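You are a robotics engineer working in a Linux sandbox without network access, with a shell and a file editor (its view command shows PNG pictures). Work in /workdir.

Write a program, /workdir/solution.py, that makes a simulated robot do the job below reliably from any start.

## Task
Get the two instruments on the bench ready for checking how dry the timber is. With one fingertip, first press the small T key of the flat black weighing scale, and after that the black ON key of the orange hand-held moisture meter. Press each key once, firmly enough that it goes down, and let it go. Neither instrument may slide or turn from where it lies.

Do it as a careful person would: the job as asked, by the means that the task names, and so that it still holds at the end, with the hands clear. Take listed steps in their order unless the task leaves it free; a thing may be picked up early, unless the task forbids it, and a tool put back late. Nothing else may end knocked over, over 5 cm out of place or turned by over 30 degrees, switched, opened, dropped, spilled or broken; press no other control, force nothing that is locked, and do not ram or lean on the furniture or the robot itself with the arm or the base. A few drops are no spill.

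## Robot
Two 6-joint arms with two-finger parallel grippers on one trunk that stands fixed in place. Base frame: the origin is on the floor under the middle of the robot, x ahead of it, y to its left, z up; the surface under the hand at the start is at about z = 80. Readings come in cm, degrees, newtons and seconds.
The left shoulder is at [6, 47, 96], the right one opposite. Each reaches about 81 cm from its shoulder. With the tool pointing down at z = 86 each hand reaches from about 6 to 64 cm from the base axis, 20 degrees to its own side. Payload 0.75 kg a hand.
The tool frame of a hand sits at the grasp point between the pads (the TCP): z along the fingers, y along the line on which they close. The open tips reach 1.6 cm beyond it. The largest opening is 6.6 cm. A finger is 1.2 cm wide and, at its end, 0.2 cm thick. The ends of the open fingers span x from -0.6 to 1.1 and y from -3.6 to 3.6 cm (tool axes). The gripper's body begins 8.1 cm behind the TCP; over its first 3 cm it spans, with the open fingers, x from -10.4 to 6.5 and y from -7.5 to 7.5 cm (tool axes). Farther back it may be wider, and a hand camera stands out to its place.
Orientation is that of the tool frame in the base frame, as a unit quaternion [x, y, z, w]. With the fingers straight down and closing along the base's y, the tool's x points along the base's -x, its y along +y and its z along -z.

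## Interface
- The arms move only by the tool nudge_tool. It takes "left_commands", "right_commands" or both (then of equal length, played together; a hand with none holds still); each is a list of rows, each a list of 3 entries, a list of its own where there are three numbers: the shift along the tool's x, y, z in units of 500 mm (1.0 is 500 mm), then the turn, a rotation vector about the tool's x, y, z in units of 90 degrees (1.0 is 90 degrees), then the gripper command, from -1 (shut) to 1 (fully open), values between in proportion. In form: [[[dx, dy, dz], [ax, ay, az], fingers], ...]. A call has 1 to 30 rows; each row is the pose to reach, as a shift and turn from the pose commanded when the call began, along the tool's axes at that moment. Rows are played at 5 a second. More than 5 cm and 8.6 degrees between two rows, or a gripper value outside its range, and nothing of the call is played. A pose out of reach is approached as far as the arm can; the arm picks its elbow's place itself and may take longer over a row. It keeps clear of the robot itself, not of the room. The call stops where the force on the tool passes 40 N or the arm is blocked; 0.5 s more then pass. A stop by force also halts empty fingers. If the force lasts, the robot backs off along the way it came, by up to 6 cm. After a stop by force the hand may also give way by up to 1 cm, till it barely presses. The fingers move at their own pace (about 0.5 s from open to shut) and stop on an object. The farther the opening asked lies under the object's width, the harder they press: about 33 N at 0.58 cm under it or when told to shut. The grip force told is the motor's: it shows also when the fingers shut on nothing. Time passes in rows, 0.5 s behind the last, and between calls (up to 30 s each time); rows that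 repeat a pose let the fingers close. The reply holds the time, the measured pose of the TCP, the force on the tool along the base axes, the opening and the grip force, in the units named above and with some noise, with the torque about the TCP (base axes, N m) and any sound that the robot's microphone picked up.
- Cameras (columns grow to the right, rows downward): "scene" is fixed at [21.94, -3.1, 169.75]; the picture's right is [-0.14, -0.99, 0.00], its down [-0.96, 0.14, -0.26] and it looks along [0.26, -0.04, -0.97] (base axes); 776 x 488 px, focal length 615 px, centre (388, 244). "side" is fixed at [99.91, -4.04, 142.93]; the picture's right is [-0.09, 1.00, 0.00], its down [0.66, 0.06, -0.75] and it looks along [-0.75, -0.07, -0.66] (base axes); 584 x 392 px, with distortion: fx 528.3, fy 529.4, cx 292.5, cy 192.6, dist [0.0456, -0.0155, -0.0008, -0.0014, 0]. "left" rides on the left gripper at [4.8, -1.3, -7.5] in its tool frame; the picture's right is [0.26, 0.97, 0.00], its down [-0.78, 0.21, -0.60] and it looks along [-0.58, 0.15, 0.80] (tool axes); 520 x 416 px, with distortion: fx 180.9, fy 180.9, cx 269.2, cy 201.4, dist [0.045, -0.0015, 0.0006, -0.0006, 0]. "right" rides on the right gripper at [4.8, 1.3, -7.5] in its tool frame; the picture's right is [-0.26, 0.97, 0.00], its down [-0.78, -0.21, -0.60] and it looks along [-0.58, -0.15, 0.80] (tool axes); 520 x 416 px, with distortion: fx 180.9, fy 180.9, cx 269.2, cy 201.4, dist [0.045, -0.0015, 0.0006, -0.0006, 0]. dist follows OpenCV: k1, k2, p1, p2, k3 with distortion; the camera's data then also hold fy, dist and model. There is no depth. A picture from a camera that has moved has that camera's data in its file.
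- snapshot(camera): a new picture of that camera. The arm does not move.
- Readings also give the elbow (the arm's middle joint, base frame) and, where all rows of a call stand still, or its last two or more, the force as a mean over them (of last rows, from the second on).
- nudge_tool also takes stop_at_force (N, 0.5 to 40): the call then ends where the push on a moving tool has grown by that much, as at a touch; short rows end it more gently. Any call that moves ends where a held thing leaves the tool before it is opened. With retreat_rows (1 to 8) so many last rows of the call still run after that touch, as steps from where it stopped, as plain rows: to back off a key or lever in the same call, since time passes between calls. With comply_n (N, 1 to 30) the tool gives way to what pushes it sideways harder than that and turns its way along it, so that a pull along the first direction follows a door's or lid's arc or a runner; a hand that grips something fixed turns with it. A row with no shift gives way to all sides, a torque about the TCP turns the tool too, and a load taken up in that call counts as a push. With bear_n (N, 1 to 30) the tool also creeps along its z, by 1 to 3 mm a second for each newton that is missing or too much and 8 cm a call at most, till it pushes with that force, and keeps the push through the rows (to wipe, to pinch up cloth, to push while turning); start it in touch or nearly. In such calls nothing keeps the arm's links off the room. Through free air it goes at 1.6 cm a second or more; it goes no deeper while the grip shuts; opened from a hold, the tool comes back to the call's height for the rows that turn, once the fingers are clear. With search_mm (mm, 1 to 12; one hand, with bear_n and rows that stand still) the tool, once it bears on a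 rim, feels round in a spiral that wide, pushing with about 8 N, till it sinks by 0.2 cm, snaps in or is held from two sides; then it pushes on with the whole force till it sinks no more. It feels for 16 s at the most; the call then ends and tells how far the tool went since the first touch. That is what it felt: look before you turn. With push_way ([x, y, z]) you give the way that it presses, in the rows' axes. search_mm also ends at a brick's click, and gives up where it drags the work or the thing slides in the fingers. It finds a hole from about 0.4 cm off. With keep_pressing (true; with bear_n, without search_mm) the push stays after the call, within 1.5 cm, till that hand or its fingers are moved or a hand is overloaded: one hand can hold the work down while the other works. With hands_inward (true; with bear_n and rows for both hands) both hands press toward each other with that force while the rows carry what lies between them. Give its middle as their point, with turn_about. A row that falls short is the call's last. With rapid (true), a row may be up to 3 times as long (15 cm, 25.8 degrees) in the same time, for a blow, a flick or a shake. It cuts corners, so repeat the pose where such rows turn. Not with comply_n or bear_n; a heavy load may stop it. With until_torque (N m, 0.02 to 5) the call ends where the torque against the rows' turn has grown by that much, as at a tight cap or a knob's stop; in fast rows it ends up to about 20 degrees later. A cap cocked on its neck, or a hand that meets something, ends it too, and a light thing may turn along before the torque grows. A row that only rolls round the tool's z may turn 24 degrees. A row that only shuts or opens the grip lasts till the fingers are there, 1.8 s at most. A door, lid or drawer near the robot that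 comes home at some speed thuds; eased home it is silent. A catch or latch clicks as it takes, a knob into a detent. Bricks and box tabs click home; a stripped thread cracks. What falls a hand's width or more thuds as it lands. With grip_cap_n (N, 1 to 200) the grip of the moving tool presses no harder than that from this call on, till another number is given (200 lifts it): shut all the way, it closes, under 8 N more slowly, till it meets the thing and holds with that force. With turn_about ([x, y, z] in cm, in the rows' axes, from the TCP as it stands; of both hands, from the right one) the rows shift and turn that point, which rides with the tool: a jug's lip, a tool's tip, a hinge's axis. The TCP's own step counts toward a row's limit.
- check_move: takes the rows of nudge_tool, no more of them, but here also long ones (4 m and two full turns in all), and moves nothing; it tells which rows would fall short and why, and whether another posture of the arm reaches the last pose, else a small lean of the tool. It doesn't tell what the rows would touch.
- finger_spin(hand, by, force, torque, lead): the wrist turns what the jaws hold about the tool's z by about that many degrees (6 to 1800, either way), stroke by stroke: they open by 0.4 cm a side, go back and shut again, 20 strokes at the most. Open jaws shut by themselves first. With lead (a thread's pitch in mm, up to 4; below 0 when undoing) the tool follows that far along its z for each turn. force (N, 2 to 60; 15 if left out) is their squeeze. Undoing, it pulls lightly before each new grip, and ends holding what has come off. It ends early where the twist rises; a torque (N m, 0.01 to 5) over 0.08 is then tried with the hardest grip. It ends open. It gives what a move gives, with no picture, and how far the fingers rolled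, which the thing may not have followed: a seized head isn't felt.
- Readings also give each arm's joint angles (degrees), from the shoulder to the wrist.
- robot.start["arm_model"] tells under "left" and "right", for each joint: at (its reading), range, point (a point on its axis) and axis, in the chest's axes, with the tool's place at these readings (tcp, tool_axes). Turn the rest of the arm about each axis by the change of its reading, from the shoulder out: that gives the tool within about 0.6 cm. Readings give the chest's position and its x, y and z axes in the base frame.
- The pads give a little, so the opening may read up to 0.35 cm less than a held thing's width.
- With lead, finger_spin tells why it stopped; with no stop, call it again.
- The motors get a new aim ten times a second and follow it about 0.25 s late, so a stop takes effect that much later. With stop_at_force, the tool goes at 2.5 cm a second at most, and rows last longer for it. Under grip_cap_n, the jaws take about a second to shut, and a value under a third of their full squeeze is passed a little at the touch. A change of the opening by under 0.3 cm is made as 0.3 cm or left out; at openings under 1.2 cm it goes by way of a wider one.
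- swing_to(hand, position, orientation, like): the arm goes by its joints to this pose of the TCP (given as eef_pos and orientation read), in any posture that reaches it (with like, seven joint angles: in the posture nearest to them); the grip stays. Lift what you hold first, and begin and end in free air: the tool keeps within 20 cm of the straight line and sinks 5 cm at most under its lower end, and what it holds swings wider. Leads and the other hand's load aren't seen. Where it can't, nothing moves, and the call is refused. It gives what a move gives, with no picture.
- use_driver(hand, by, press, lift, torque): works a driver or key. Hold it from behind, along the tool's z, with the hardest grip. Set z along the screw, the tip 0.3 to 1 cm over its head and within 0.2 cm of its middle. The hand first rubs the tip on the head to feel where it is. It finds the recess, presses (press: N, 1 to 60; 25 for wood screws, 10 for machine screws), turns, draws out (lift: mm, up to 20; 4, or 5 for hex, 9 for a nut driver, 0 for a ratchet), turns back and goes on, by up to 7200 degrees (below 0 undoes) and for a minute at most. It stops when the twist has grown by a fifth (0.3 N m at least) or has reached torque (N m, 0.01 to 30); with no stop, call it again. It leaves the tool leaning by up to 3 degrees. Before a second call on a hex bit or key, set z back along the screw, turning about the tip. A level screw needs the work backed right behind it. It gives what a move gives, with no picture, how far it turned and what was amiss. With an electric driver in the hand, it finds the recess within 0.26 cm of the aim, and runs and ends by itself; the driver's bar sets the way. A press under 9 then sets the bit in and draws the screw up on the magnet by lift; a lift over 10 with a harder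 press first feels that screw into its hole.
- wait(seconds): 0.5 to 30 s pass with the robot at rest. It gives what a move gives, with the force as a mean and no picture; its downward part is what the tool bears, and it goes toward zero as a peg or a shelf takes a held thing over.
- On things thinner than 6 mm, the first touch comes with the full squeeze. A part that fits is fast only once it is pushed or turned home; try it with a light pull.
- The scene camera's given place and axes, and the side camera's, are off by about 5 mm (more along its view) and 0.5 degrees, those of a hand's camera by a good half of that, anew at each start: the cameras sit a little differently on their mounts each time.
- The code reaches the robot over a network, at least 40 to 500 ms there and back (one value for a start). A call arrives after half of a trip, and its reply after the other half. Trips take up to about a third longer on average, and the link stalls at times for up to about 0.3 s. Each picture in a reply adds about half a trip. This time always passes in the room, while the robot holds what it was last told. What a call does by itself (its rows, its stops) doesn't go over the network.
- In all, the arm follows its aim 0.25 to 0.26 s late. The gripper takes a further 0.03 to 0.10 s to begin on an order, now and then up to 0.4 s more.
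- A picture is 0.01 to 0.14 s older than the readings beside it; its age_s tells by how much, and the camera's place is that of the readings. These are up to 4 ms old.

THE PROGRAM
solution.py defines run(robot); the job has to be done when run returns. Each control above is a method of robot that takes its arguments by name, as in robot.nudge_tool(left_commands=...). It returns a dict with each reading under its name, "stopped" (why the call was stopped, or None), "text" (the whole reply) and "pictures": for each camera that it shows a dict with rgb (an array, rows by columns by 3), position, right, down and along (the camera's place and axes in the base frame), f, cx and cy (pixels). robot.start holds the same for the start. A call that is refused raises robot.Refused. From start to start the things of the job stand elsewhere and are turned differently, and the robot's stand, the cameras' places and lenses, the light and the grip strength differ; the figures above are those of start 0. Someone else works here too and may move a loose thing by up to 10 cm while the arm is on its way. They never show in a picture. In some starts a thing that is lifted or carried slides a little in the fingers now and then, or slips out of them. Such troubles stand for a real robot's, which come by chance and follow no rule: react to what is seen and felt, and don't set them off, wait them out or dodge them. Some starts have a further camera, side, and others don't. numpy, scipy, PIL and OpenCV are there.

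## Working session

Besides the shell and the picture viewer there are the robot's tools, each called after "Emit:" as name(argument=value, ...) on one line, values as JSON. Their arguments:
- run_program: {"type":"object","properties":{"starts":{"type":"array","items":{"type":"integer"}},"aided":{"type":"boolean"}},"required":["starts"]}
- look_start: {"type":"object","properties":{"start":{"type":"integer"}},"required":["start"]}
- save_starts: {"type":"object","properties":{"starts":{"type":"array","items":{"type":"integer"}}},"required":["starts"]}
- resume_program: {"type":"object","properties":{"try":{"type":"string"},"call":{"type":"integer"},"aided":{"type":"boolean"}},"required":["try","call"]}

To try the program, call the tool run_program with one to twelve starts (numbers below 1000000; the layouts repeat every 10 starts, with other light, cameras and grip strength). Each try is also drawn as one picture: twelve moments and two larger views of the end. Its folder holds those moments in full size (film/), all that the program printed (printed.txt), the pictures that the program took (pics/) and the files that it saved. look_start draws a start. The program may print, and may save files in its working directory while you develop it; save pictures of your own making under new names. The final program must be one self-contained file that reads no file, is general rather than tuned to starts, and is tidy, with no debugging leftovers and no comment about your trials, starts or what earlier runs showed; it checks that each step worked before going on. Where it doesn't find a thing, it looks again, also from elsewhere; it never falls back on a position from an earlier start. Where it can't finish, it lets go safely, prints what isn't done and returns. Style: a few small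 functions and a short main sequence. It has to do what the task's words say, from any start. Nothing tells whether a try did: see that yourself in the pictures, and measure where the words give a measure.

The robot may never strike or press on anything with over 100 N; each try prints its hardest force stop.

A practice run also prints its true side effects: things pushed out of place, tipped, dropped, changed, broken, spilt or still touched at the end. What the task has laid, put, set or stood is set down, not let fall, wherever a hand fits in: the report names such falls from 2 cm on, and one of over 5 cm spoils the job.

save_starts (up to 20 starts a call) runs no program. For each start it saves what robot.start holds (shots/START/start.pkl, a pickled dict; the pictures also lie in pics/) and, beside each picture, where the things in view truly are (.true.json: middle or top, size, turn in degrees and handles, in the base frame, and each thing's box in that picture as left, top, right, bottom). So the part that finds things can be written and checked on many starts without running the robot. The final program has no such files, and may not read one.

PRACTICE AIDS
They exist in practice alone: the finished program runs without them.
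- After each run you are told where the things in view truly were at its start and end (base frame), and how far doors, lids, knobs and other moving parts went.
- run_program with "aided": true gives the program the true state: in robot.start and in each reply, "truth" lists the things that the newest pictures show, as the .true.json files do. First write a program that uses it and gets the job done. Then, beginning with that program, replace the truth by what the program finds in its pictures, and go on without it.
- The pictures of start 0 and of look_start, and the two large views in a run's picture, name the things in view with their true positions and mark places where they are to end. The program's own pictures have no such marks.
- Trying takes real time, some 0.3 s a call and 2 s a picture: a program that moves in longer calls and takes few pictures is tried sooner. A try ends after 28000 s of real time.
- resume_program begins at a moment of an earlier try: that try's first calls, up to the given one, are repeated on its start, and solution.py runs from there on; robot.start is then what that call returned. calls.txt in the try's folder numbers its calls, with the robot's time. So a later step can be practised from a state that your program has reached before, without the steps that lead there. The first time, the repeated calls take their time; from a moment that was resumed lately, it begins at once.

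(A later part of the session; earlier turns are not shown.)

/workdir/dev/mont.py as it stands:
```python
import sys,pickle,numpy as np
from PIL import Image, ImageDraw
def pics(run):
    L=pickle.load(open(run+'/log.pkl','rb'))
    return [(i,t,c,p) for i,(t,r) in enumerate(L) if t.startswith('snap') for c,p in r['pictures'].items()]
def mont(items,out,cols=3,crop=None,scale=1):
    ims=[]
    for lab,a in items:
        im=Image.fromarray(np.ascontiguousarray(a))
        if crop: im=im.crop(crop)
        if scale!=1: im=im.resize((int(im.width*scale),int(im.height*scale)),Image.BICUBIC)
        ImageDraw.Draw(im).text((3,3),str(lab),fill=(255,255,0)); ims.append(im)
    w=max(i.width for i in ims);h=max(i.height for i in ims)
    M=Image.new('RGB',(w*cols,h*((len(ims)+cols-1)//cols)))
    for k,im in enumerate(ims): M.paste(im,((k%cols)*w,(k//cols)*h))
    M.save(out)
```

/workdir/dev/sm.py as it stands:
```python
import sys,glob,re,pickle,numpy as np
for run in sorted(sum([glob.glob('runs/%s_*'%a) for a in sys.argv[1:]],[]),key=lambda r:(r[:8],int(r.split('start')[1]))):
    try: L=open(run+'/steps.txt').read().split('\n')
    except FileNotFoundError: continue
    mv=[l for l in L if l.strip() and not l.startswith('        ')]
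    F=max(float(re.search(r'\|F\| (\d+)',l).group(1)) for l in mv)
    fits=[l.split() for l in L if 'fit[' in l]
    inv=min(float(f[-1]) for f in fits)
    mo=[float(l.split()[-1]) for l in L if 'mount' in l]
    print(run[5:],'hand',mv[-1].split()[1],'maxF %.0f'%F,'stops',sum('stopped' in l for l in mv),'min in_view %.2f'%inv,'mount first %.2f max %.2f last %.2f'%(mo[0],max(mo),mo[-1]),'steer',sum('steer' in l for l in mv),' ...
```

Emit:
run_program(starts=[100,101,102,103,104,105,106,107,108,109])

```text
start 100: the program ran to its end; ended at 61 s after 47 calls; force stops 0; side effects: none; picture: runs/011_start100/film.png
truly, at the start (base frame, cm): kitchen scale tare button middle [56.5, -23.6, 81.9], slid to -0.0 (shut 0.0, open 0.2); meter power button middle [46.0, 8.2, 82.3], slid to -0.0 (shut 0.0, open 0.2); kitchen scale middle [51.0, -15.0, 80.9], turned 0.0 degrees; moisture meter middle [44.0, 4.6, 81.1], turned -119.0 degrees; paint brush middle [56.5, -34.0, 80.7], turned -88.0 degrees; medium sanding block middle [67.9, 10.0, 81.3], turned -5.0 degrees; coarse sanding block middle [67.5, 18.5, 81.3], turned -3.0 degrees; fine sanding block middle [68.3, 1.5, 81.3], turned -1.0 degrees; wax tin lid middle [64.0, -38.0, 83.2], turned -90.0 degrees
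truly, at the end (base frame, cm): kitchen scale tare button middle [56.5, -23.6, 81.9], slid to -0.0 (shut 0.0, open 0.2); meter power button middle [46.0, 8.1, 82.3], slid to -0.0 (shut 0.0, open 0.2); kitchen scale middle [51.0, -15.0, 80.9], turned 0.0 degrees; moisture meter middle [44.0, 4.5, 81.1], turned -119.0 degrees; paint brush middle [56.5, -34.0, 80.7], turned -88.0 degrees; wax tin lid middle [64.0, -38.0, 83.2], turned -90.0 degrees; parting tool middle [58.2, 67.0, 81.7], turned 89.0 degrees; wax tin middle [64.0, -38.0, 81.7], turned -90.0 degrees; bowl gouge middle [65.8, 54.0, 81.7], turned 91.0 degrees
truly, parts that move: kitchen scale tare button slides from 0 (shut) to 2 (open) mm: -0 at the start, -0 to 2 on the way, -0 at the end; meter power button slides from 0 (shut) to 2 (open) mm: -0 at the start, -0 to 1.5 on the way, -0 at the end
T key: pushed with about 12 N, 0.1 cm from its middle.
ON key: pushed with about 9 N, 0.1 cm from its middle.
Done: both keys pressed, and the meter is on.

start 101: the program ran to its end; ended at 63 s after 49 calls; force stops 0; side effects: none; picture: runs/011_start101/film.png
truly, at the start (base frame, cm): kitchen scale tare button middle [51.5, -18.6, 81.9], slid to -0.0 (shut 0.0, open 0.2); meter power button middle [34.8, 6.5, 82.3], slid to -0.0 (shut 0.0, open 0.2); kitchen scale middle [46.0, -10.0, 80.9], turned 0.0 degrees; moisture meter middle [35.4, 10.6, 81.1], turned 82.0 degrees; paint brush middle [51.5, -29.0, 80.7], turned -88.0 degrees; wax tin lid middle [59.0, -33.0, 83.2], turned -90.0 degrees; wax tin middle [59.0, -33.0, 81.7], turned -90.0 degrees; oak bowl middle [68.0, -17.0, 82.9], turned -90.0 degrees; fine sanding block middle [63.3, 6.5, 81.3], turned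 -1.0 degrees; medium sanding block middle [62.9, 15.0, 81.3], turned -5.0 degrees
truly, at the end (base frame, cm): kitchen scale tare button middle [51.5, -18.6, 81.9], slid to -0.0 (shut 0.0, open 0.2); meter power button middle [34.8, 6.4, 82.3], slid to -0.0 (shut 0.0, open 0.2); kitchen scale middle [46.0, -10.0, 80.9], turned 0.0 degrees; moisture meter middle [35.4, 10.5, 81.1], turned 82.0 degrees; paint brush middle [51.5, -29.0, 80.7], turned -88.0 degrees; wax tin lid middle [59.0, -33.0, 83.2], turned -90.0 degrees; wax tin middle [59.0, -33.0, 81.7], turned -90.0 degrees; parting tool middle [53.2, 72.0, 81.7], turned 89.0 degrees; bowl gouge middle [60.9, 59.0, 81.7], turned 91.0 degrees
truly, parts that move: kitchen scale tare button slides from 0 (shut) to 2 (open) mm: -0 at the start, -0 to 2 on the way, -0 at the end; meter power button slides from 0 (shut) to 2 (open) mm: -0 at the start, -0 to 1.5 on the way, -0 at the end; grinder switch turns from 0 (shut) to 44 (open) degrees: -0 at the start, -0 to -0 on the way, -0 at the end
T key: pushed with about 12 N, 0.1 cm from its middle.
ON key: pushed with about 9 N, 0.2 cm from its middle.
Done: both keys pressed, and the meter is on.

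start 102: the program ran to its end; ended at 76 s after 55 calls; force stops 0; side effects: none; picture: runs/011_start102/film.png
truly, at the start (base frame, cm): kitchen scale tare button middle [23.2, -16.0, 81.9], slid to -0.0 (shut 0.0, open 0.2); meter power button middle [43.4, 9.5, 82.3], slid to -0.0 (shut 0.0, open 0.2); kitchen scale middle [33.2, -13.8, 80.9], turned -110.0 degrees; moisture meter middle [47.4, 10.4, 81.1], turned 12.0 degrees; paint brush middle [51.5, -34.0, 80.7], turned -88.0 degrees; wax tin lid middle [59.0, -38.0, 83.2], turned -90.0 degrees; wax tin middle [59.0, -38.0, 81.7], turned -90.0 degrees; oak bowl middle [68.0, -22.0, 82.9], turned -90.0 degrees; coarse sanding block middle [62.5, 18.5, 81.3], turned -3.0 degrees; medium sanding block middle [62.9, 10.0, 81.3], turned -5.0 degrees; fine sanding block middle [63.3, 1.5, 81.3], turned -1.0 degrees; felt wax block middle [70.0, -37.5, 81.1]; wax stick middle [71.5, 18.0, 81.0], turned -82.0 degrees
truly, at the end (base frame, cm): kitchen scale tare button middle [23.2, -16.0, 81.9], slid to -0.0 (shut 0.0, open 0.2); meter power button middle [43.3, 9.6, 82.3], slid to -0.0 (shut 0.0, open 0.2); kitchen scale middle [33.2, -13.8, 80.9], turned -110.0 degrees; moisture meter middle [47.4, 10.4, 81.1], turned 12.0 degrees; paint brush middle [51.5, -34.0, 80.7], turned -88.0 degrees; wax tin lid middle [59.0, -38.0, 83.2], turned -90.0 degrees; wax tin middle [59.0, -38.0, 81.7], turned -90.0 degrees; parting tool middle [53.2, 67.0, 81.7], turned 89.0 degrees; bowl gouge middle [60.8, 54.0, 81.7], turned 91.0 degrees
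truly, parts that move: kitchen scale tare button slides from 0 (shut) to 2 (open) mm: -0 at the start, -0 to 2 on the way, -0 at the end; meter power button slides from 0 (shut) to 2 (open) mm: -0 at the start, -0 to 1.5 on the way, -0 at the end
T key: pushed with about 12 N, 0.1 cm from its middle.
ON key: pushed with about 9 N, 0.0 cm from its middle.
Done: both keys pressed, and the meter is on.

start 103: the program ran to its end; ended at 70 s after 49 calls; force stops 0; side effects: none; picture: runs/011_start103/film.png
truly, at the start (base frame, cm): kitchen scale tare button middle [28.0, -16.6, 81.9], slid to -0.0 (shut 0.0, open 0.2); meter power button middle [37.7, 4.1, 82.3], slid to -0.0 (shut 0.0, open 0.2); kitchen scale middle [36.5, -10.9, 80.9], turned -89.0 degrees; moisture meter middle [35.2, 7.5, 81.1], turned 126.0 degrees; paint brush middle [51.5, -29.0, 80.7], turned -88.0 degrees; wax tin lid middle [59.0, -33.0, 83.2], turned -90.0 degrees; wax tin middle [59.0, -33.0, 81.7], turned -90.0 degrees; fine sanding block middle [63.3, 6.5, 81.3], turned -1.0 degrees; medium sanding block middle [62.9, 15.0, 81.3], turned -5.0 degrees; oak bowl middle [68.0, -17.0, 82.9], turned -90.0 degrees; coarse sanding block middle [62.5, 23.5, 81.3], turned -3.0 degrees; felt wax block middle [70.0, -32.5, 81.1]; felt buffer middle [73.5, 11.0, 82.4], turned -90.0 degrees; wax stick middle [71.5, 23.0, 81.0], turned -82.0 degrees
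truly, at the end (base frame, cm): kitchen scale tare button middle [28.0, -16.6, 81.9], slid to -0.0 (shut 0.0, open 0.2); meter power button middle [37.6, 4.0, 82.3], slid to -0.0 (shut 0.0, open 0.2); kitchen scale middle [36.5, -10.9, 80.9], turned -89.0 degrees; moisture meter middle [35.2, 7.4, 81.1], turned 125.0 degrees; paint brush middle [51.5, -29.0, 80.7], turned -88.0 degrees; wax tin lid middle [59.0, -33.0, 83.2], turned -90.0 degrees; wax tin middle [59.0, -33.0, 81.7], turned -90.0 degrees; bowl gouge middle [60.9, 59.0, 81.7], turned 91.0 degrees; parting tool middle [53.2, 72.0, 81.7], turned 89.0 degrees
truly, parts that move: kitchen scale tare button slides from 0 (shut) to 2 (open) mm: -0 at the start, -0 to 2 on the way, -0 at the end; meter power button slides from 0 (shut) to 2 (open) mm: -0 at the start, -0 to 1.5 on the way, -0 at the end
T key: pushed with about 13 N, 0.1 cm from its middle.
ON key: pushed with about 9 N, 0.1 cm from its middle.
Done: both keys pressed, and the meter is on.

start 104: the program ran to its end; ended at 61 s after 48 calls; force stops 0; side effects: none; picture: runs/011_start104/film.png
truly, at the start (base frame, cm): kitchen scale tare button middle [40.2, -10.8, 81.9], slid to -0.0 (shut 0.0, open 0.2); meter power button middle [42.0, 19.8, 82.3], slid to -0.0 (shut 0.0, open 0.2); kitchen scale middle [32.1, -17.1, 80.9], turned 95.0 degrees; moisture meter middle [42.4, 15.7, 81.1], turned -85.0 degrees; paint brush middle [51.5, -34.0, 80.7], turned -88.0 degrees; fine sanding block middle [63.3, 1.5, 81.3], turned -1.0 degrees; wax tin lid middle [59.0, -38.0, 83.2], turned -90.0 degrees; oak bowl middle [68.0, -22.0, 82.9], turned -90.0 degrees; coarse sanding block middle [62.5, 18.5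, 81.3], turned -3.0 degrees; wax tin middle [59.0, -38.0, 81.7], turned -90.0 degrees; medium sanding block middle [62.9, 10.0, 81.3], turned -5.0 degrees
truly, at the end (base frame, cm): kitchen scale tare button middle [42.5, -10.9, 81.9], slid to -0.0 (shut 0.0, open 0.2); meter power button middle [41.9, 19.9, 82.3], slid to -0.0 (shut 0.0, open 0.2); kitchen scale middle [34.1, -16.7, 80.9], turned 93.0 degrees; moisture meter middle [42.3, 15.7, 81.1], turned -84.0 degrees; paint brush middle [51.5, -34.0, 80.7], turned -88.0 degrees; wax tin lid middle [59.0, -38.0, 83.2], turned -90.0 degrees; wax tin middle [59.0, -38.0, 81.7], turned -90.0 degrees; parting tool middle [53.1, 67.0, 81.7], turned 89.0 degrees; bowl gouge middle [60.8, 54.0, 81.7], turned 91.0 degrees
truly, parts that move: kitchen scale tare button slides from 0 (shut) to 2 (open) mm: -0 at the start, -0 to 1.2 on the way, -0 at the end; meter power button slides from 0 (shut) to 2 (open) mm: -0 at the start, -0 to 1.5 on the way, -0 at the end
T key: pushed with about 12 N, 0.0 cm from its middle.
ON key: pushed with about 10 N, 0.3 cm from its middle.
Done: both keys pressed, and the meter is on.

start 105: the program ran to its end; ended at 57 s after 43 calls; force stops 0; side effects: none; picture: runs/011_start105/film.png
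truly, at the start (base frame, cm): kitchen scale tare button middle [33.7, -3.8, 81.9], slid to -0.0 (shut 0.0, open 0.2); meter power button middle [38.3, 15.3, 82.3], slid to -0.0 (shut 0.0, open 0.2); kitchen scale middle [43.8, -2.4, 80.9], turned -115.0 degrees; moisture meter middle [37.0, 19.2, 81.1], turned 109.0 degrees; paint brush middle [51.5, -29.0, 80.7], turned -88.0 degrees; coarse sanding block middle [62.5, 23.5, 81.3], turned -3.0 degrees; medium sanding block middle [62.9, 15.0, 81.3], turned -5.0 degrees; fine sanding block middle [63.3, 6.5, 81.3], turned -1.0 degrees; wax tin lid middle [59.0, -33.0, 83.2], turned -90.0 degrees; oak bowl middle [68.0, -17.0, 82.9], turned -90.0 degrees; wax tin middle [59.0, -33.0, 81.7], turned -90.0 degrees; wax stick middle [71.5, 23.0, 81.0], turned -82.0 degrees; felt buffer middle [73.5, 11.0, 82.4], turned -90.0 degrees
truly, at the end (base frame, cm): kitchen scale tare button middle [33.7, -3.8, 81.9], slid to -0.0 (shut 0.0, open 0.2); meter power button middle [38.3, 15.3, 82.3], slid to -0.0 (shut 0.0, open 0.2); kitchen scale middle [43.8, -2.4, 80.9], turned -115.0 degrees; moisture meter middle [37.0, 19.2, 81.1], turned 109.0 degrees; paint brush middle [51.5, -29.0, 80.7], turned -88.0 degrees; wax tin lid middle [59.0, -33.0, 83.2], turned -90.0 degrees; wax tin middle [59.0, -33.0, 81.7], turned -90.0 degrees; bowl gouge middle [60.9, 59.0, 81.7], turned 91.0 degrees; parting tool middle [53.2, 72.0, 81.7], turned 89.0 degrees
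truly, parts that move: kitchen scale tare button slides from 0 (shut) to 2 (open) mm: -0 at the start, -0 to 2 on the way, -0 at the end; meter power button slides from 0 (shut) to 2 (open) mm: -0 at the start, -0 to 1.5 on the way, -0 at the end
T key: pushed with about 12 N, 0.1 cm from its middle.
ON key: pushed with about 11 N, 0.1 cm from its middle.
Done: both keys pressed, and the meter is on.

start 106: the program ran to its end; ended at 62 s after 47 calls; force stops 0; side effects: none; picture: runs/011_start106/film.png
truly, at the start (base frame, cm): kitchen scale tare button middle [51.5, -23.6, 81.9], slid to -0.0 (shut 0.0, open 0.2); meter power button middle [34.8, 2.9, 82.3], slid to -0.0 (shut 0.0, open 0.2); kitchen scale middle [46.0, -15.0, 80.9], turned 0.0 degrees; moisture meter middle [37.1, 6.3, 81.1], turned 55.0 degrees; paint brush middle [51.5, -34.0, 80.7], turned -88.0 degrees; wax tin lid middle [59.0, -38.0, 83.2], turned -90.0 degrees; wax tin middle [59.0, -38.0, 81.7], turned -90.0 degrees; medium sanding block middle [62.9, 10.0, 81.3], turned -5.0 degrees; fine sanding block middle [63.3, 1.5, 81.3], turned -1.0 degrees; oak bowl middle [68.0, -22.0, 82.9], turned -90.0 degrees; coarse sanding block middle [62.5, 18.5, 81.3], turned -3.0 degrees; felt wax block middle [70.0, -37.5, 81.1]; felt buffer middle [73.5, 6.0, 82.4], turned -90.0 degrees; wax stick middle [71.5, 18.0, 81.0], turned -82.0 degrees
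truly, at the end (base frame, cm): kitchen scale tare button middle [51.5, -23.6, 81.9], slid to -0.0 (shut 0.0, open 0.2); meter power button middle [34.7, 2.8, 82.3], slid to -0.0 (shut 0.0, open 0.2); kitchen scale middle [46.0, -15.0, 80.9], turned 0.0 degrees; moisture meter middle [37.1, 6.2, 81.1], turned 55.0 degrees; paint brush middle [51.5, -34.0, 80.7], turned -88.0 degrees; wax tin lid middle [59.0, -38.0, 83.2], turned -90.0 degrees; parting tool middle [53.1, 67.0, 81.7], turned 89.0 degrees; wax tin middle [59.0, -38.0, 81.7], turned -90.0 degrees; bowl gouge middle [60.8, 54.0, 81.7], turned 91.0 degrees
truly, parts that move: kitchen scale tare button slides from 0 (shut) to 2 (open) mm: -0 at the start, -0 to 2 on the way, -0 at the end; meter power button slides from 0 (shut) to 2 (open) mm: -0 at the start, -0 to 1.5 on the way, -0 at the end
T key: pushed with about 12 N, 0.3 cm from its middle.
ON key: pushed with about 9 N, 0.2 cm from its middle.
Done: both keys pressed, and the meter is on.

start 107: the program ran to its end; ended at 49 s after 37 calls; force stops 0; side effects: none; picture: runs/011_start107/film.png
truly, at the start (base frame, cm): kitchen scale tare button middle [51.1, -8.9, 81.9], slid to -0.0 (shut 0.0, open 0.2); meter power button middle [37.3, 2.6, 82.3], slid to -0.0 (shut 0.0, open 0.2); kitchen scale middle [42.8, -14.8, 80.9], turned 93.0 degrees; moisture meter middle [41.4, 2.3, 81.1], turned -4.0 degrees; medium sanding block middle [62.9, 10.0, 81.3], turned -5.0 degrees; coarse sanding block middle [62.5, 18.5, 81.3], turned -3.0 degrees; fine sanding block middle [63.3, 1.5, 81.3], turned -1.0 degrees; paint brush middle [51.5, -34.0, 80.7], turned -88.0 degrees; wax tin lid middle [59.0, -38.0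, 83.2], turned -90.0 degrees; wax tin middle [59.0, -38.0, 81.7], turned -90.0 degrees; wax stick middle [71.5, 18.0, 81.0], turned -82.0 degrees; oak bowl middle [68.0, -22.0, 82.9], turned -90.0 degrees
truly, at the end (base frame, cm): kitchen scale tare button middle [51.1, -8.9, 81.9], slid to -0.0 (shut 0.0, open 0.2); meter power button middle [37.2, 2.5, 82.3], slid to -0.0 (shut 0.0, open 0.2); kitchen scale middle [42.8, -14.8, 80.9], turned 93.0 degrees; moisture meter middle [41.4, 2.3, 81.1], turned -3.0 degrees; paint brush middle [51.5, -34.0, 80.7], turned -88.0 degrees; wax tin lid middle [59.0, -38.0, 83.2], turned -90.0 degrees; parting tool middle [53.2, 67.0, 81.7], turned 89.0 degrees; wax tin middle [59.0, -38.0, 81.7], turned -90.0 degrees; bowl gouge middle [60.8, 54.0, 81.7], turned 91.0 degrees; skew scraper middle [66.8, 57.0, 81.8], turned 88.0 degrees
truly, parts that move: kitchen scale tare button slides from 0 (shut) to 2 (open) mm: -0 at the start, -0 to 2 on the way, -0 at the end; meter power button slides from 0 (shut) to 2 (open) mm: -0 at the start, -0 to 1.5 on the way, -0 at the end
T key: pushed with about 12 N, 0.1 cm from its middle.
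ON key: pushed with about 9 N, 0.0 cm from its middle.
Done: both keys pressed, and the meter is on.

start 108: the program ran to its end; ended at 54 s after 38 calls; force stops 0; side effects: none; picture: runs/011_start108/film.png
truly, at the start (base frame, cm): kitchen scale tare button middle [35.7, -16.2, 81.9], slid to -0.0 (shut 0.0, open 0.2); meter power button middle [34.0, 18.2, 82.3], slid to -0.0 (shut 0.0, open 0.2); kitchen scale middle [32.9, -6.4, 80.9], turned -17.0 degrees; moisture meter middle [35.4, 22.1, 81.1], turned 71.0 degrees; medium sanding block middle [62.9, 20.0, 81.3], turned -5.0 degrees; fine sanding block middle [63.3, 11.5, 81.3], turned -1.0 degrees; paint brush middle [51.5, -24.0, 80.7], turned -88.0 degrees; coarse sanding block middle [62.5, 28.5, 81.3], turned -3.0 degrees; wax tin lid middle [59.0, -28.0, 83.2], turned -90.0 degrees; wax tin middle [59.0, -28.0, 81.7], turned -90.0 degrees; felt buffer middle [73.5, 16.0, 82.4], turned -90.0 degrees; wax stick middle [71.5, 28.0, 81.0], turned -82.0 degrees; oak bowl middle [68.0, -12.0, 82.9], turned -90.0 degrees
truly, at the end (base frame, cm): kitchen scale tare button middle [35.6, -16.2, 81.9], slid to -0.0 (shut 0.0, open 0.2); meter power button middle [34.0, 18.2, 82.3], slid to -0.0 (shut 0.0, open 0.2); kitchen scale middle [32.8, -6.3, 80.9], turned -17.0 degrees; moisture meter middle [35.4, 22.1, 81.1], turned 71.0 degrees; paint brush middle [51.5, -24.0, 80.7], turned -88.0 degrees; wax tin lid middle [59.0, -28.0, 83.2], turned -90.0 degrees; wax tin middle [59.0, -28.0, 81.7], turned -90.0 degrees; bowl gouge middle [60.8, 64.0, 81.7], turned 91.0 degrees; coarse sanding block middle [62.5, 28.5, 81.3], turned -3.0 degrees; parting tool middle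 [53.1, 77.0, 81.7], turned 89.0 degrees
truly, parts that move: kitchen scale tare button slides from 0 (shut) to 2 (open) mm: -0 at the start, -0 to 1.2 on the way, -0 at the end; meter power button slides from 0 (shut) to 2 (open) mm: -0 at the start, -0 to 1.5 on the way, -0 at the end
T key: pushed with about 12 N, 0.1 cm from its middle.
ON key: pushed with about 10 N, 0.2 cm from its middle.
Done: both keys pressed, and the meter is on.

start 109: the program ran to its end; ended at 60 s after 43 calls; force stops 0; side effects: none; picture: runs/011_start109/film.png
truly, at the start (base frame, cm): kitchen scale tare button middle [51.5, -23.6, 81.9], slid to -0.0 (shut 0.0, open 0.2); meter power button middle [38.3, 11.6, 82.3], slid to -0.0 (shut 0.0, open 0.2); kitchen scale middle [46.0, -15.0, 80.9], turned 0.0 degrees; moisture meter middle [34.3, 10.6, 81.1], turned -165.0 degrees; paint brush middle [51.5, -34.0, 80.7], turned -88.0 degrees; wax tin lid middle [59.0, -38.0, 83.2], turned -90.0 degrees; wax tin middle [59.0, -38.0, 81.7], turned -90.0 degrees; oak bowl middle [68.0, -22.0, 82.9], turned -90.0 degrees; felt wax block middle [70.0, -37.5, 81.1]; medium sanding block middle [62.9, 10.0, 81.3], turned -5.0 degrees; fine sanding block middle [63.3, 1.5, 81.3], turned -1.0 degrees; coarse sanding block middle [62.5, 18.5, 81.3], turned -3.0 degrees
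truly, at the end (base frame, cm): kitchen scale tare button middle [51.5, -23.6, 81.9], slid to -0.0 (shut 0.0, open 0.2); meter power button middle [38.2, 11.6, 82.3], slid to -0.0 (shut 0.0, open 0.2); kitchen scale middle [46.0, -15.0, 80.9], turned 0.0 degrees; moisture meter middle [34.2, 10.5, 81.1], turned -165.0 degrees; paint brush middle [51.5, -34.0, 80.7], turned -88.0 degrees; wax tin lid middle [59.0, -38.0, 83.2], turned -90.0 degrees; parting tool middle [53.1, 67.0, 81.7], turned 89.0 degrees; wax tin middle [59.0, -38.0, 81.7], turned -90.0 degrees; bowl gouge middle [60.8, 54.0, 81.7], turned 91.0 degrees; skew scraper middle [66.8, 57.0, 81.8], turned 88.0 degrees
truly, parts that move: kitchen scale tare button slides from 0 (shut) to 2 (open) mm: -0 at the start, -0 to 2 on the way, -0 at the end; meter power button slides from 0 (shut) to 2 (open) mm: -0 at the start, -0 to 1.5 on the way, -0 at the end
T key: pushed with about 12 N, 0.2 cm from its middle.
ON key: pushed with about 9 N, 0.3 cm from its middle.
Done: both keys pressed, and the meter is on.
```

```bash
cd /workdir && python3 dev/sm.py 011; grep -v -e mount -e aim runs/011_start104/steps.txt | head -26 | cut -c1-150
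```

```text
011_start100 hand r maxF 24 stops 0 min in_view 0.94 mount first 1.00 max 1.00 last 0.97 steer 4 contrast ['0.785'] aims 1.19 1.28 0.33 0.08 0.19 0.23 1.32 1.26 1.28 0.05 0.25 0.17 0.12
011_start101 hand r maxF 25 stops 0 min in_view 0.95 mount first 0.97 max 1.00 last 1.00 steer 5 contrast ['0.584'] aims 1.84 1.81 1.86 0.23 0.08 0.25 0.05 0.10 1.14 1.25 0.26 0.13 0.15 0.23
011_start102 hand l maxF 27 stops 0 min in_view 0.92 mount first 0.97 max 1.00 last 1.00 steer 8 contrast ['0.570'] aims 1.66 1.56 1.45 0.37 0.09 0.21 0.22 0.06 0.14 1.28 1.30 0.49 0.10 0.37 0.21 0.07 0.06
011_start103 hand r maxF 22 stops 0 min in_view 0.98 mount first 0.78 max 1.00 last 1.00 steer 6 contrast ['0.453'] aims 1.29 1.32 0.18 0.22 0.20 0.23 1.40 1.43 0.28 0.11 0.23 0.24 0.12 0.12
011_start104 hand l maxF 24 stops 0 min in_view 0.98 mount first 1.00 max 1.00 last 1.00 steer 4 contrast ['0.520'] aims 1.31 1.39 1.17 0.24 0.09 0.12 0.09 1.28 1.48 0.39 0.10 0.20 0.28
011_start105 hand l maxF 22 stops 0 min in_view 0.83 mount first 1.00 max 1.00 last 1.00 steer 3 contrast ['0.514'] aims 1.26 1.03 0.19 0.17 0.17 1.23 1.11 0.21 0.12 0.04 0.07
011_start106 hand r maxF 21 stops 0 min in_view 0.93 mount first 1.00 max 1.00 last 1.00 steer 5 contrast ['0.819'] aims 1.47 1.52 0.42 0.04 0.21 0.09 0.13 1.35 1.37 0.24 0.13 0.15 0.17
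011_start107 hand r maxF 27 stops 0 min in_view 0.90 mount first 0.97 max 0.97 last 0.97 steer 3 contrast ['0.851'] aims 1.09 0.03 0.07 1.10 0.24 0.12 0.11 0.09
011_start108 hand l maxF 32 stops 0 min in_view 0.98 mount first 0.93 max 0.93 last 0.75 steer 4 contrast ['0.523'] aims 0.82 0.35 0.06 0.05 0.96 0.20 0.19 0.20
011_start109 hand r maxF 25 stops 0 min in_view 0.95 mount first 1.00 max 1.00 last 1.00 steer 4 contrast ['0.751'] aims 1.12 0.32 0.17 0.28 1.17 1.31 1.33 0.29 0.09 0.20 0.33
  2.8 l move<park n=11 p [ 30.13  44.89 105.83] F [11.3 -1.8  5.6] |F| 13 w 6.59 J [-21.6, 112.1, 90.2]  []
  5.8 r move<park n=12 p [ 30.33 -44.97 105.95] F [12.   2.1  3.3] |F| 13 w 6.59 J [-21.5, 111.8, 90.1]  []
        fit[4] T pose [ 40.43 -10.16  81.67] yaw 95.7 tilt [ 1.  -0.7] d [ 0.46 -0.02 -0.43] tip-key  0.96 1.00 0.54 0.99
        fit[6] ON pose [42.06 20.42 82.52] yaw 275.1 tilt [ 0.  -0.6] d [0.2  0.15 0.12] tip-key  1.00 1.00 0.90 1.00
 13.1 l move<survey n=20 p [39.96 -7.6  94.44] F [-8.7 14.7  1.8] |F| 17 w 6.59 J [32.3, 78.7, 19.4]  []
        fit[9] T pose [ 39.8  -11.38  82.12] yaw 93.1 tilt [ 1.6 -1.3] d [-0.31 -0.34  0.45] tip-key [-0.61  4.56  8.59] 1.00 1.00 0.30 1.00
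 14.7 l move<stand_off n=3 p [ 40.94 -10.14  91.95] F [-9.  13.1  3.1] |F| 16 w 6.59 J [39.1, 72.4, 17.6]  []
        fit[12] T pose [ 39.79 -11.36  82.05] yaw 93.2 tilt [ 1.7 -1.4] d [-0.    0.02 -0.07] tip-key [0.38 1.9  6.15] 1.00 1.00 0.31 1.00
 16.0 l move<stand_off n=3 p [ 42.13 -12.03  89.8 ] F [-11.9  20.4   2.6] |F| 24 w 6.59 J [45.4, 65.1, 18.3]  []
        fit[15] T pose [ 39.79 -11.29  81.97] yaw 93.1 tilt [ 1.6 -1.8] d [-0.    0.07 -0.09] tip-key [ 1.58 -0.07  4.08] 1.00 1.00 0.29 1.00
 17.7 l swing<hover n=5 p [ 42.24 -12.06  89.97] F [ 4.  -6.1 -6. ] |F| 9 w 6.59 J [45.4, 64.8, 18.5]  []
        fit[18] T pose [ 39.81 -11.29  81.94] yaw 93.0 tilt [ 1.5 -2. ] d [ 0.02 -0.01 -0.03] tip-key [ 1.68 -0.09  4.28] 1.00 1.00 0.29 1.00
 19.4 l swing<hover n=5 p [ 42.15 -12.32  92.93] F [-0.8 -1.2 -7.9] |F| 8 w 6.59 J [43.0, 64.6, 18.8]  []
        fit[21] T pose [ 39.82 -11.32  81.93] yaw 93.2 tilt [ 1.6 -2.3] d [ 0.   -0.03 -0.  ] tip-key [ 1.65 -0.46  7.2 ] 1.00 1.00 0.38 1.00
 20.9 l steer<hover n=4 p [ 41.27 -12.85  93.08] F [  7.2 -12.   -3.8] |F| 15 w 6.59 J [42.9, 64.6, 18.8]  []
        fit[24] T pose [ 39.79 -11.37  81.99] yaw 93.3 tilt [ 1.8 -2.5] d [-0.02 -0.05  0.05] tip-key [ 0.81 -0.94  7.3 ] 1.00 1.00 0.32 1.00
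 22.4 l steer<hover n=4 p [ 41.08 -12.9   92.89] F [ 11.8 -18.4  -3.4] |F| 22 w 6.59 J [42.8, 65.2, 18.3]  []
        fit[27] T pose [ 39.79 -11.38  81.96] yaw 93.2 tilt [ 1.7 -2.7] d [-0.01 -0.01 -0.02] tip-key [ 0.63 -0.98  7.13] 1.00 1.00 0.31 1.00
 25.9 l swing<hover n=14 p [ 40.79 -12.71  89.35] F [-8.7 13.4  1.6] |F| 16 w 6.59 J [45.7, 65.2, 18.6]  []
        fit[30] T pose [ 39.73 -11.32  81.97] yaw 93.0 tilt [ 1.6 -2.8] d [-0.06  0.07  0.01] tip-key [ 0.29 -0.68  3.63] 0.92 1.00 0.28 1.00
 28.0 l swing<hover n=7 p [ 40.73 -12.4   86.64] F [-3.6  4.5  3.6] |F| 7 w 6.59 J [48.0, 65.2, 18.4]  []
        fit[33] T pose [ 39.74 -11.31  81.95] yaw 92.9 tilt [ 1.3 -2.6] d [ 0.01  0.01 -0.02] tip-key [ 0.15 -0.25  0.99] 0.21 1.00 0.28 1.00
 30.9 l swing<bear_down n=11 p [ 40.68 -12.24  85.4 ] F [-1.2  5.3 18.5] |F| 19 w 6.44 J [48.9, 65.5, 17.8]  []
 34.4 l swing<rise n=14 p [ 40.37 -12.45  90.55] F [  8.4 -15.1  -8.1] |F| 19 w 6.59 J [43.7, 66.5, 19.0]  []
 36.8 l swing<rise n=9 p [ 40.57 -12.6   99.42] F [  6.5 -13.6  -3.2] |F| 15 w 6.59 J [36.5, 66.5, 18.5]  []
        fit[38] T pose [ 39.8  -11.34  81.93] yaw 92.5 tilt [ 1.  -1.5] d [ 0.06 -0.04 -0.02] tip-key [ 0.03 -0.   -0.22] 0.00 1.00 0.28 0.98
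```

View /workdir/runs/011_start104/film.png

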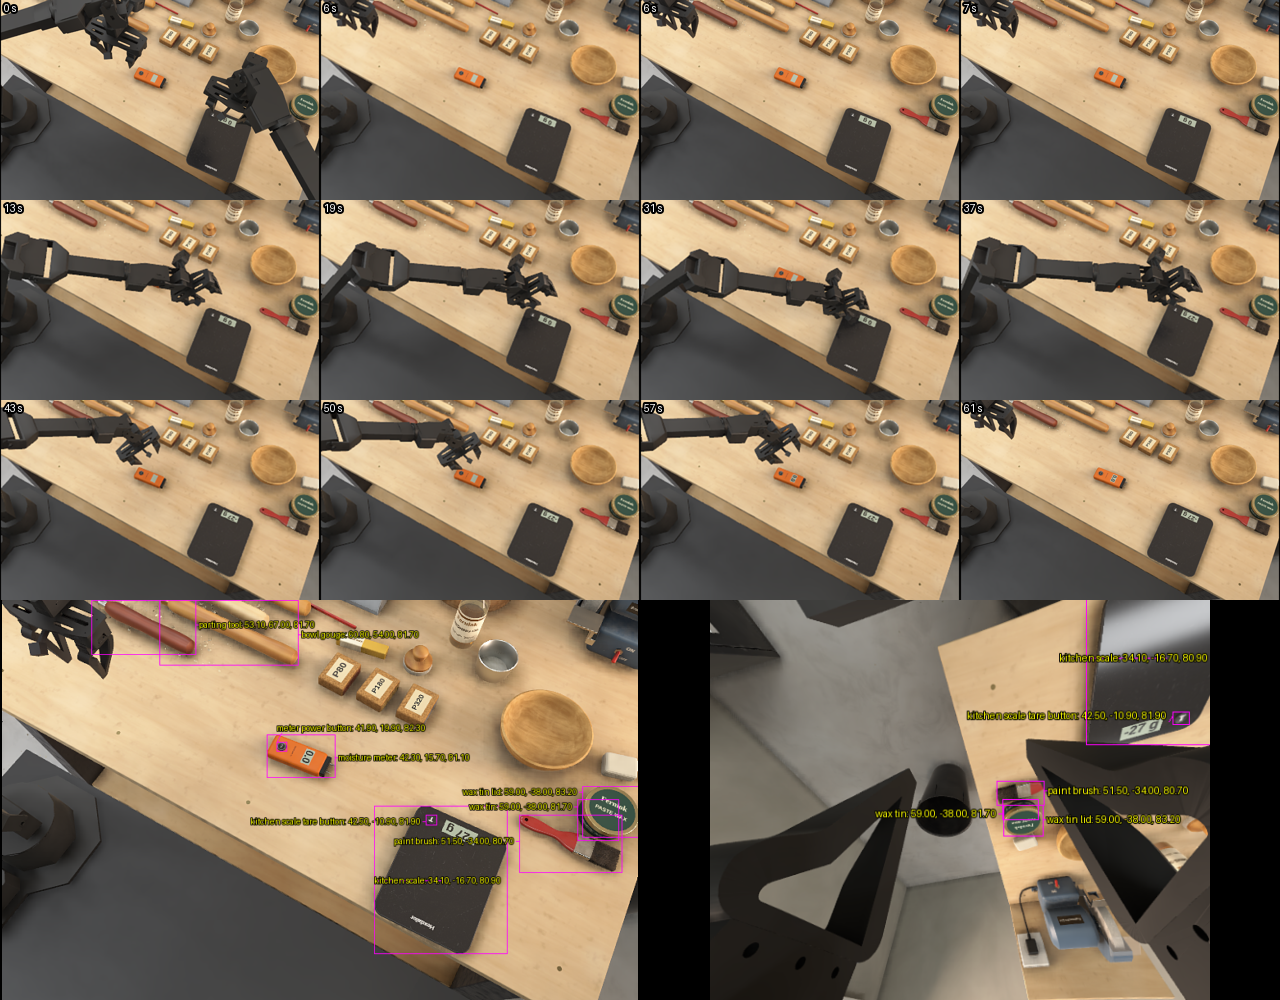

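```bash
cd /workdir && ls runs/011_start104/film runs/011_start104/pics | tr '\n' ' '; cat runs/011_start104/calls.txt | sed -n 18,28p | cut -c1-150; python3 - <<'E'
import sys,pickle,glob; sys.path.insert(0,'dev')
import numpy as np
from mont import mont
from PIL import Image
items=[]
for run,idx in (('011_start104',None),('011_start108',None)):
    L=pickle.load(open('runs/'+run+'/log.pkl','rb'))
    F=[r for t,r in L if t=='fit' and r['thing']=='scale' and 'tip' in r['picture']]
    for f in F[-2:]: items.append((run,f['picture']['rgb']))
mont(items,'m.png',2,scale=1.3)
E
```

```text
runs/011_start104/film: 00_0s.png 01_6s.png 02_6s.png 03_7s.png 04_13s.png 05_19s.png 06_31s.png 07_37s.png 08_43s.png 09_50s.png 10_57s.png 11_61s.png  runs/011_start104/pics: 000_left.json 000_left.png 000_right.json 000_right.png 000_scene.json 000_scene.png 000_side.json 000_side.png 004_scene.json 004_scene.png 005_scene.json 005_scene.png 008_left.json 008_left.png 010_left.json 010_left.png 012_left.json 012_left.png 014_left.json 014_left.png 017_left.json 017_left.png 019_left.json 019_left.png 021_left.json 021_left.png 024_left.json 024_left.png 026_left.json 026_left.png 029_left.json 029_left.png 034_left.json 034_left.png 036_left.json 036_left.png 039_left.json 039_left.png 041_left.json 041_left.png 043_left.json 043_left.png 045_left.json 045_left.png 048_left.json 048_left.png 050_left.json 050_left.png 052_left.json 052_left.png 056_left.json 056_left.png 18 22.5 s snapshot
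19 25.9 s nudge_tool
20 26.0 s snapshot
21 28.0 s nudge_tool
22 28.1 s snapshot
23 30.9 s nudge_tool
24 31.0 s snapshot
25 34.4 s nudge_tool
26 36.8 s nudge_tool
27 40.0 s nudge_tool
28 40.1 s snapshot
```

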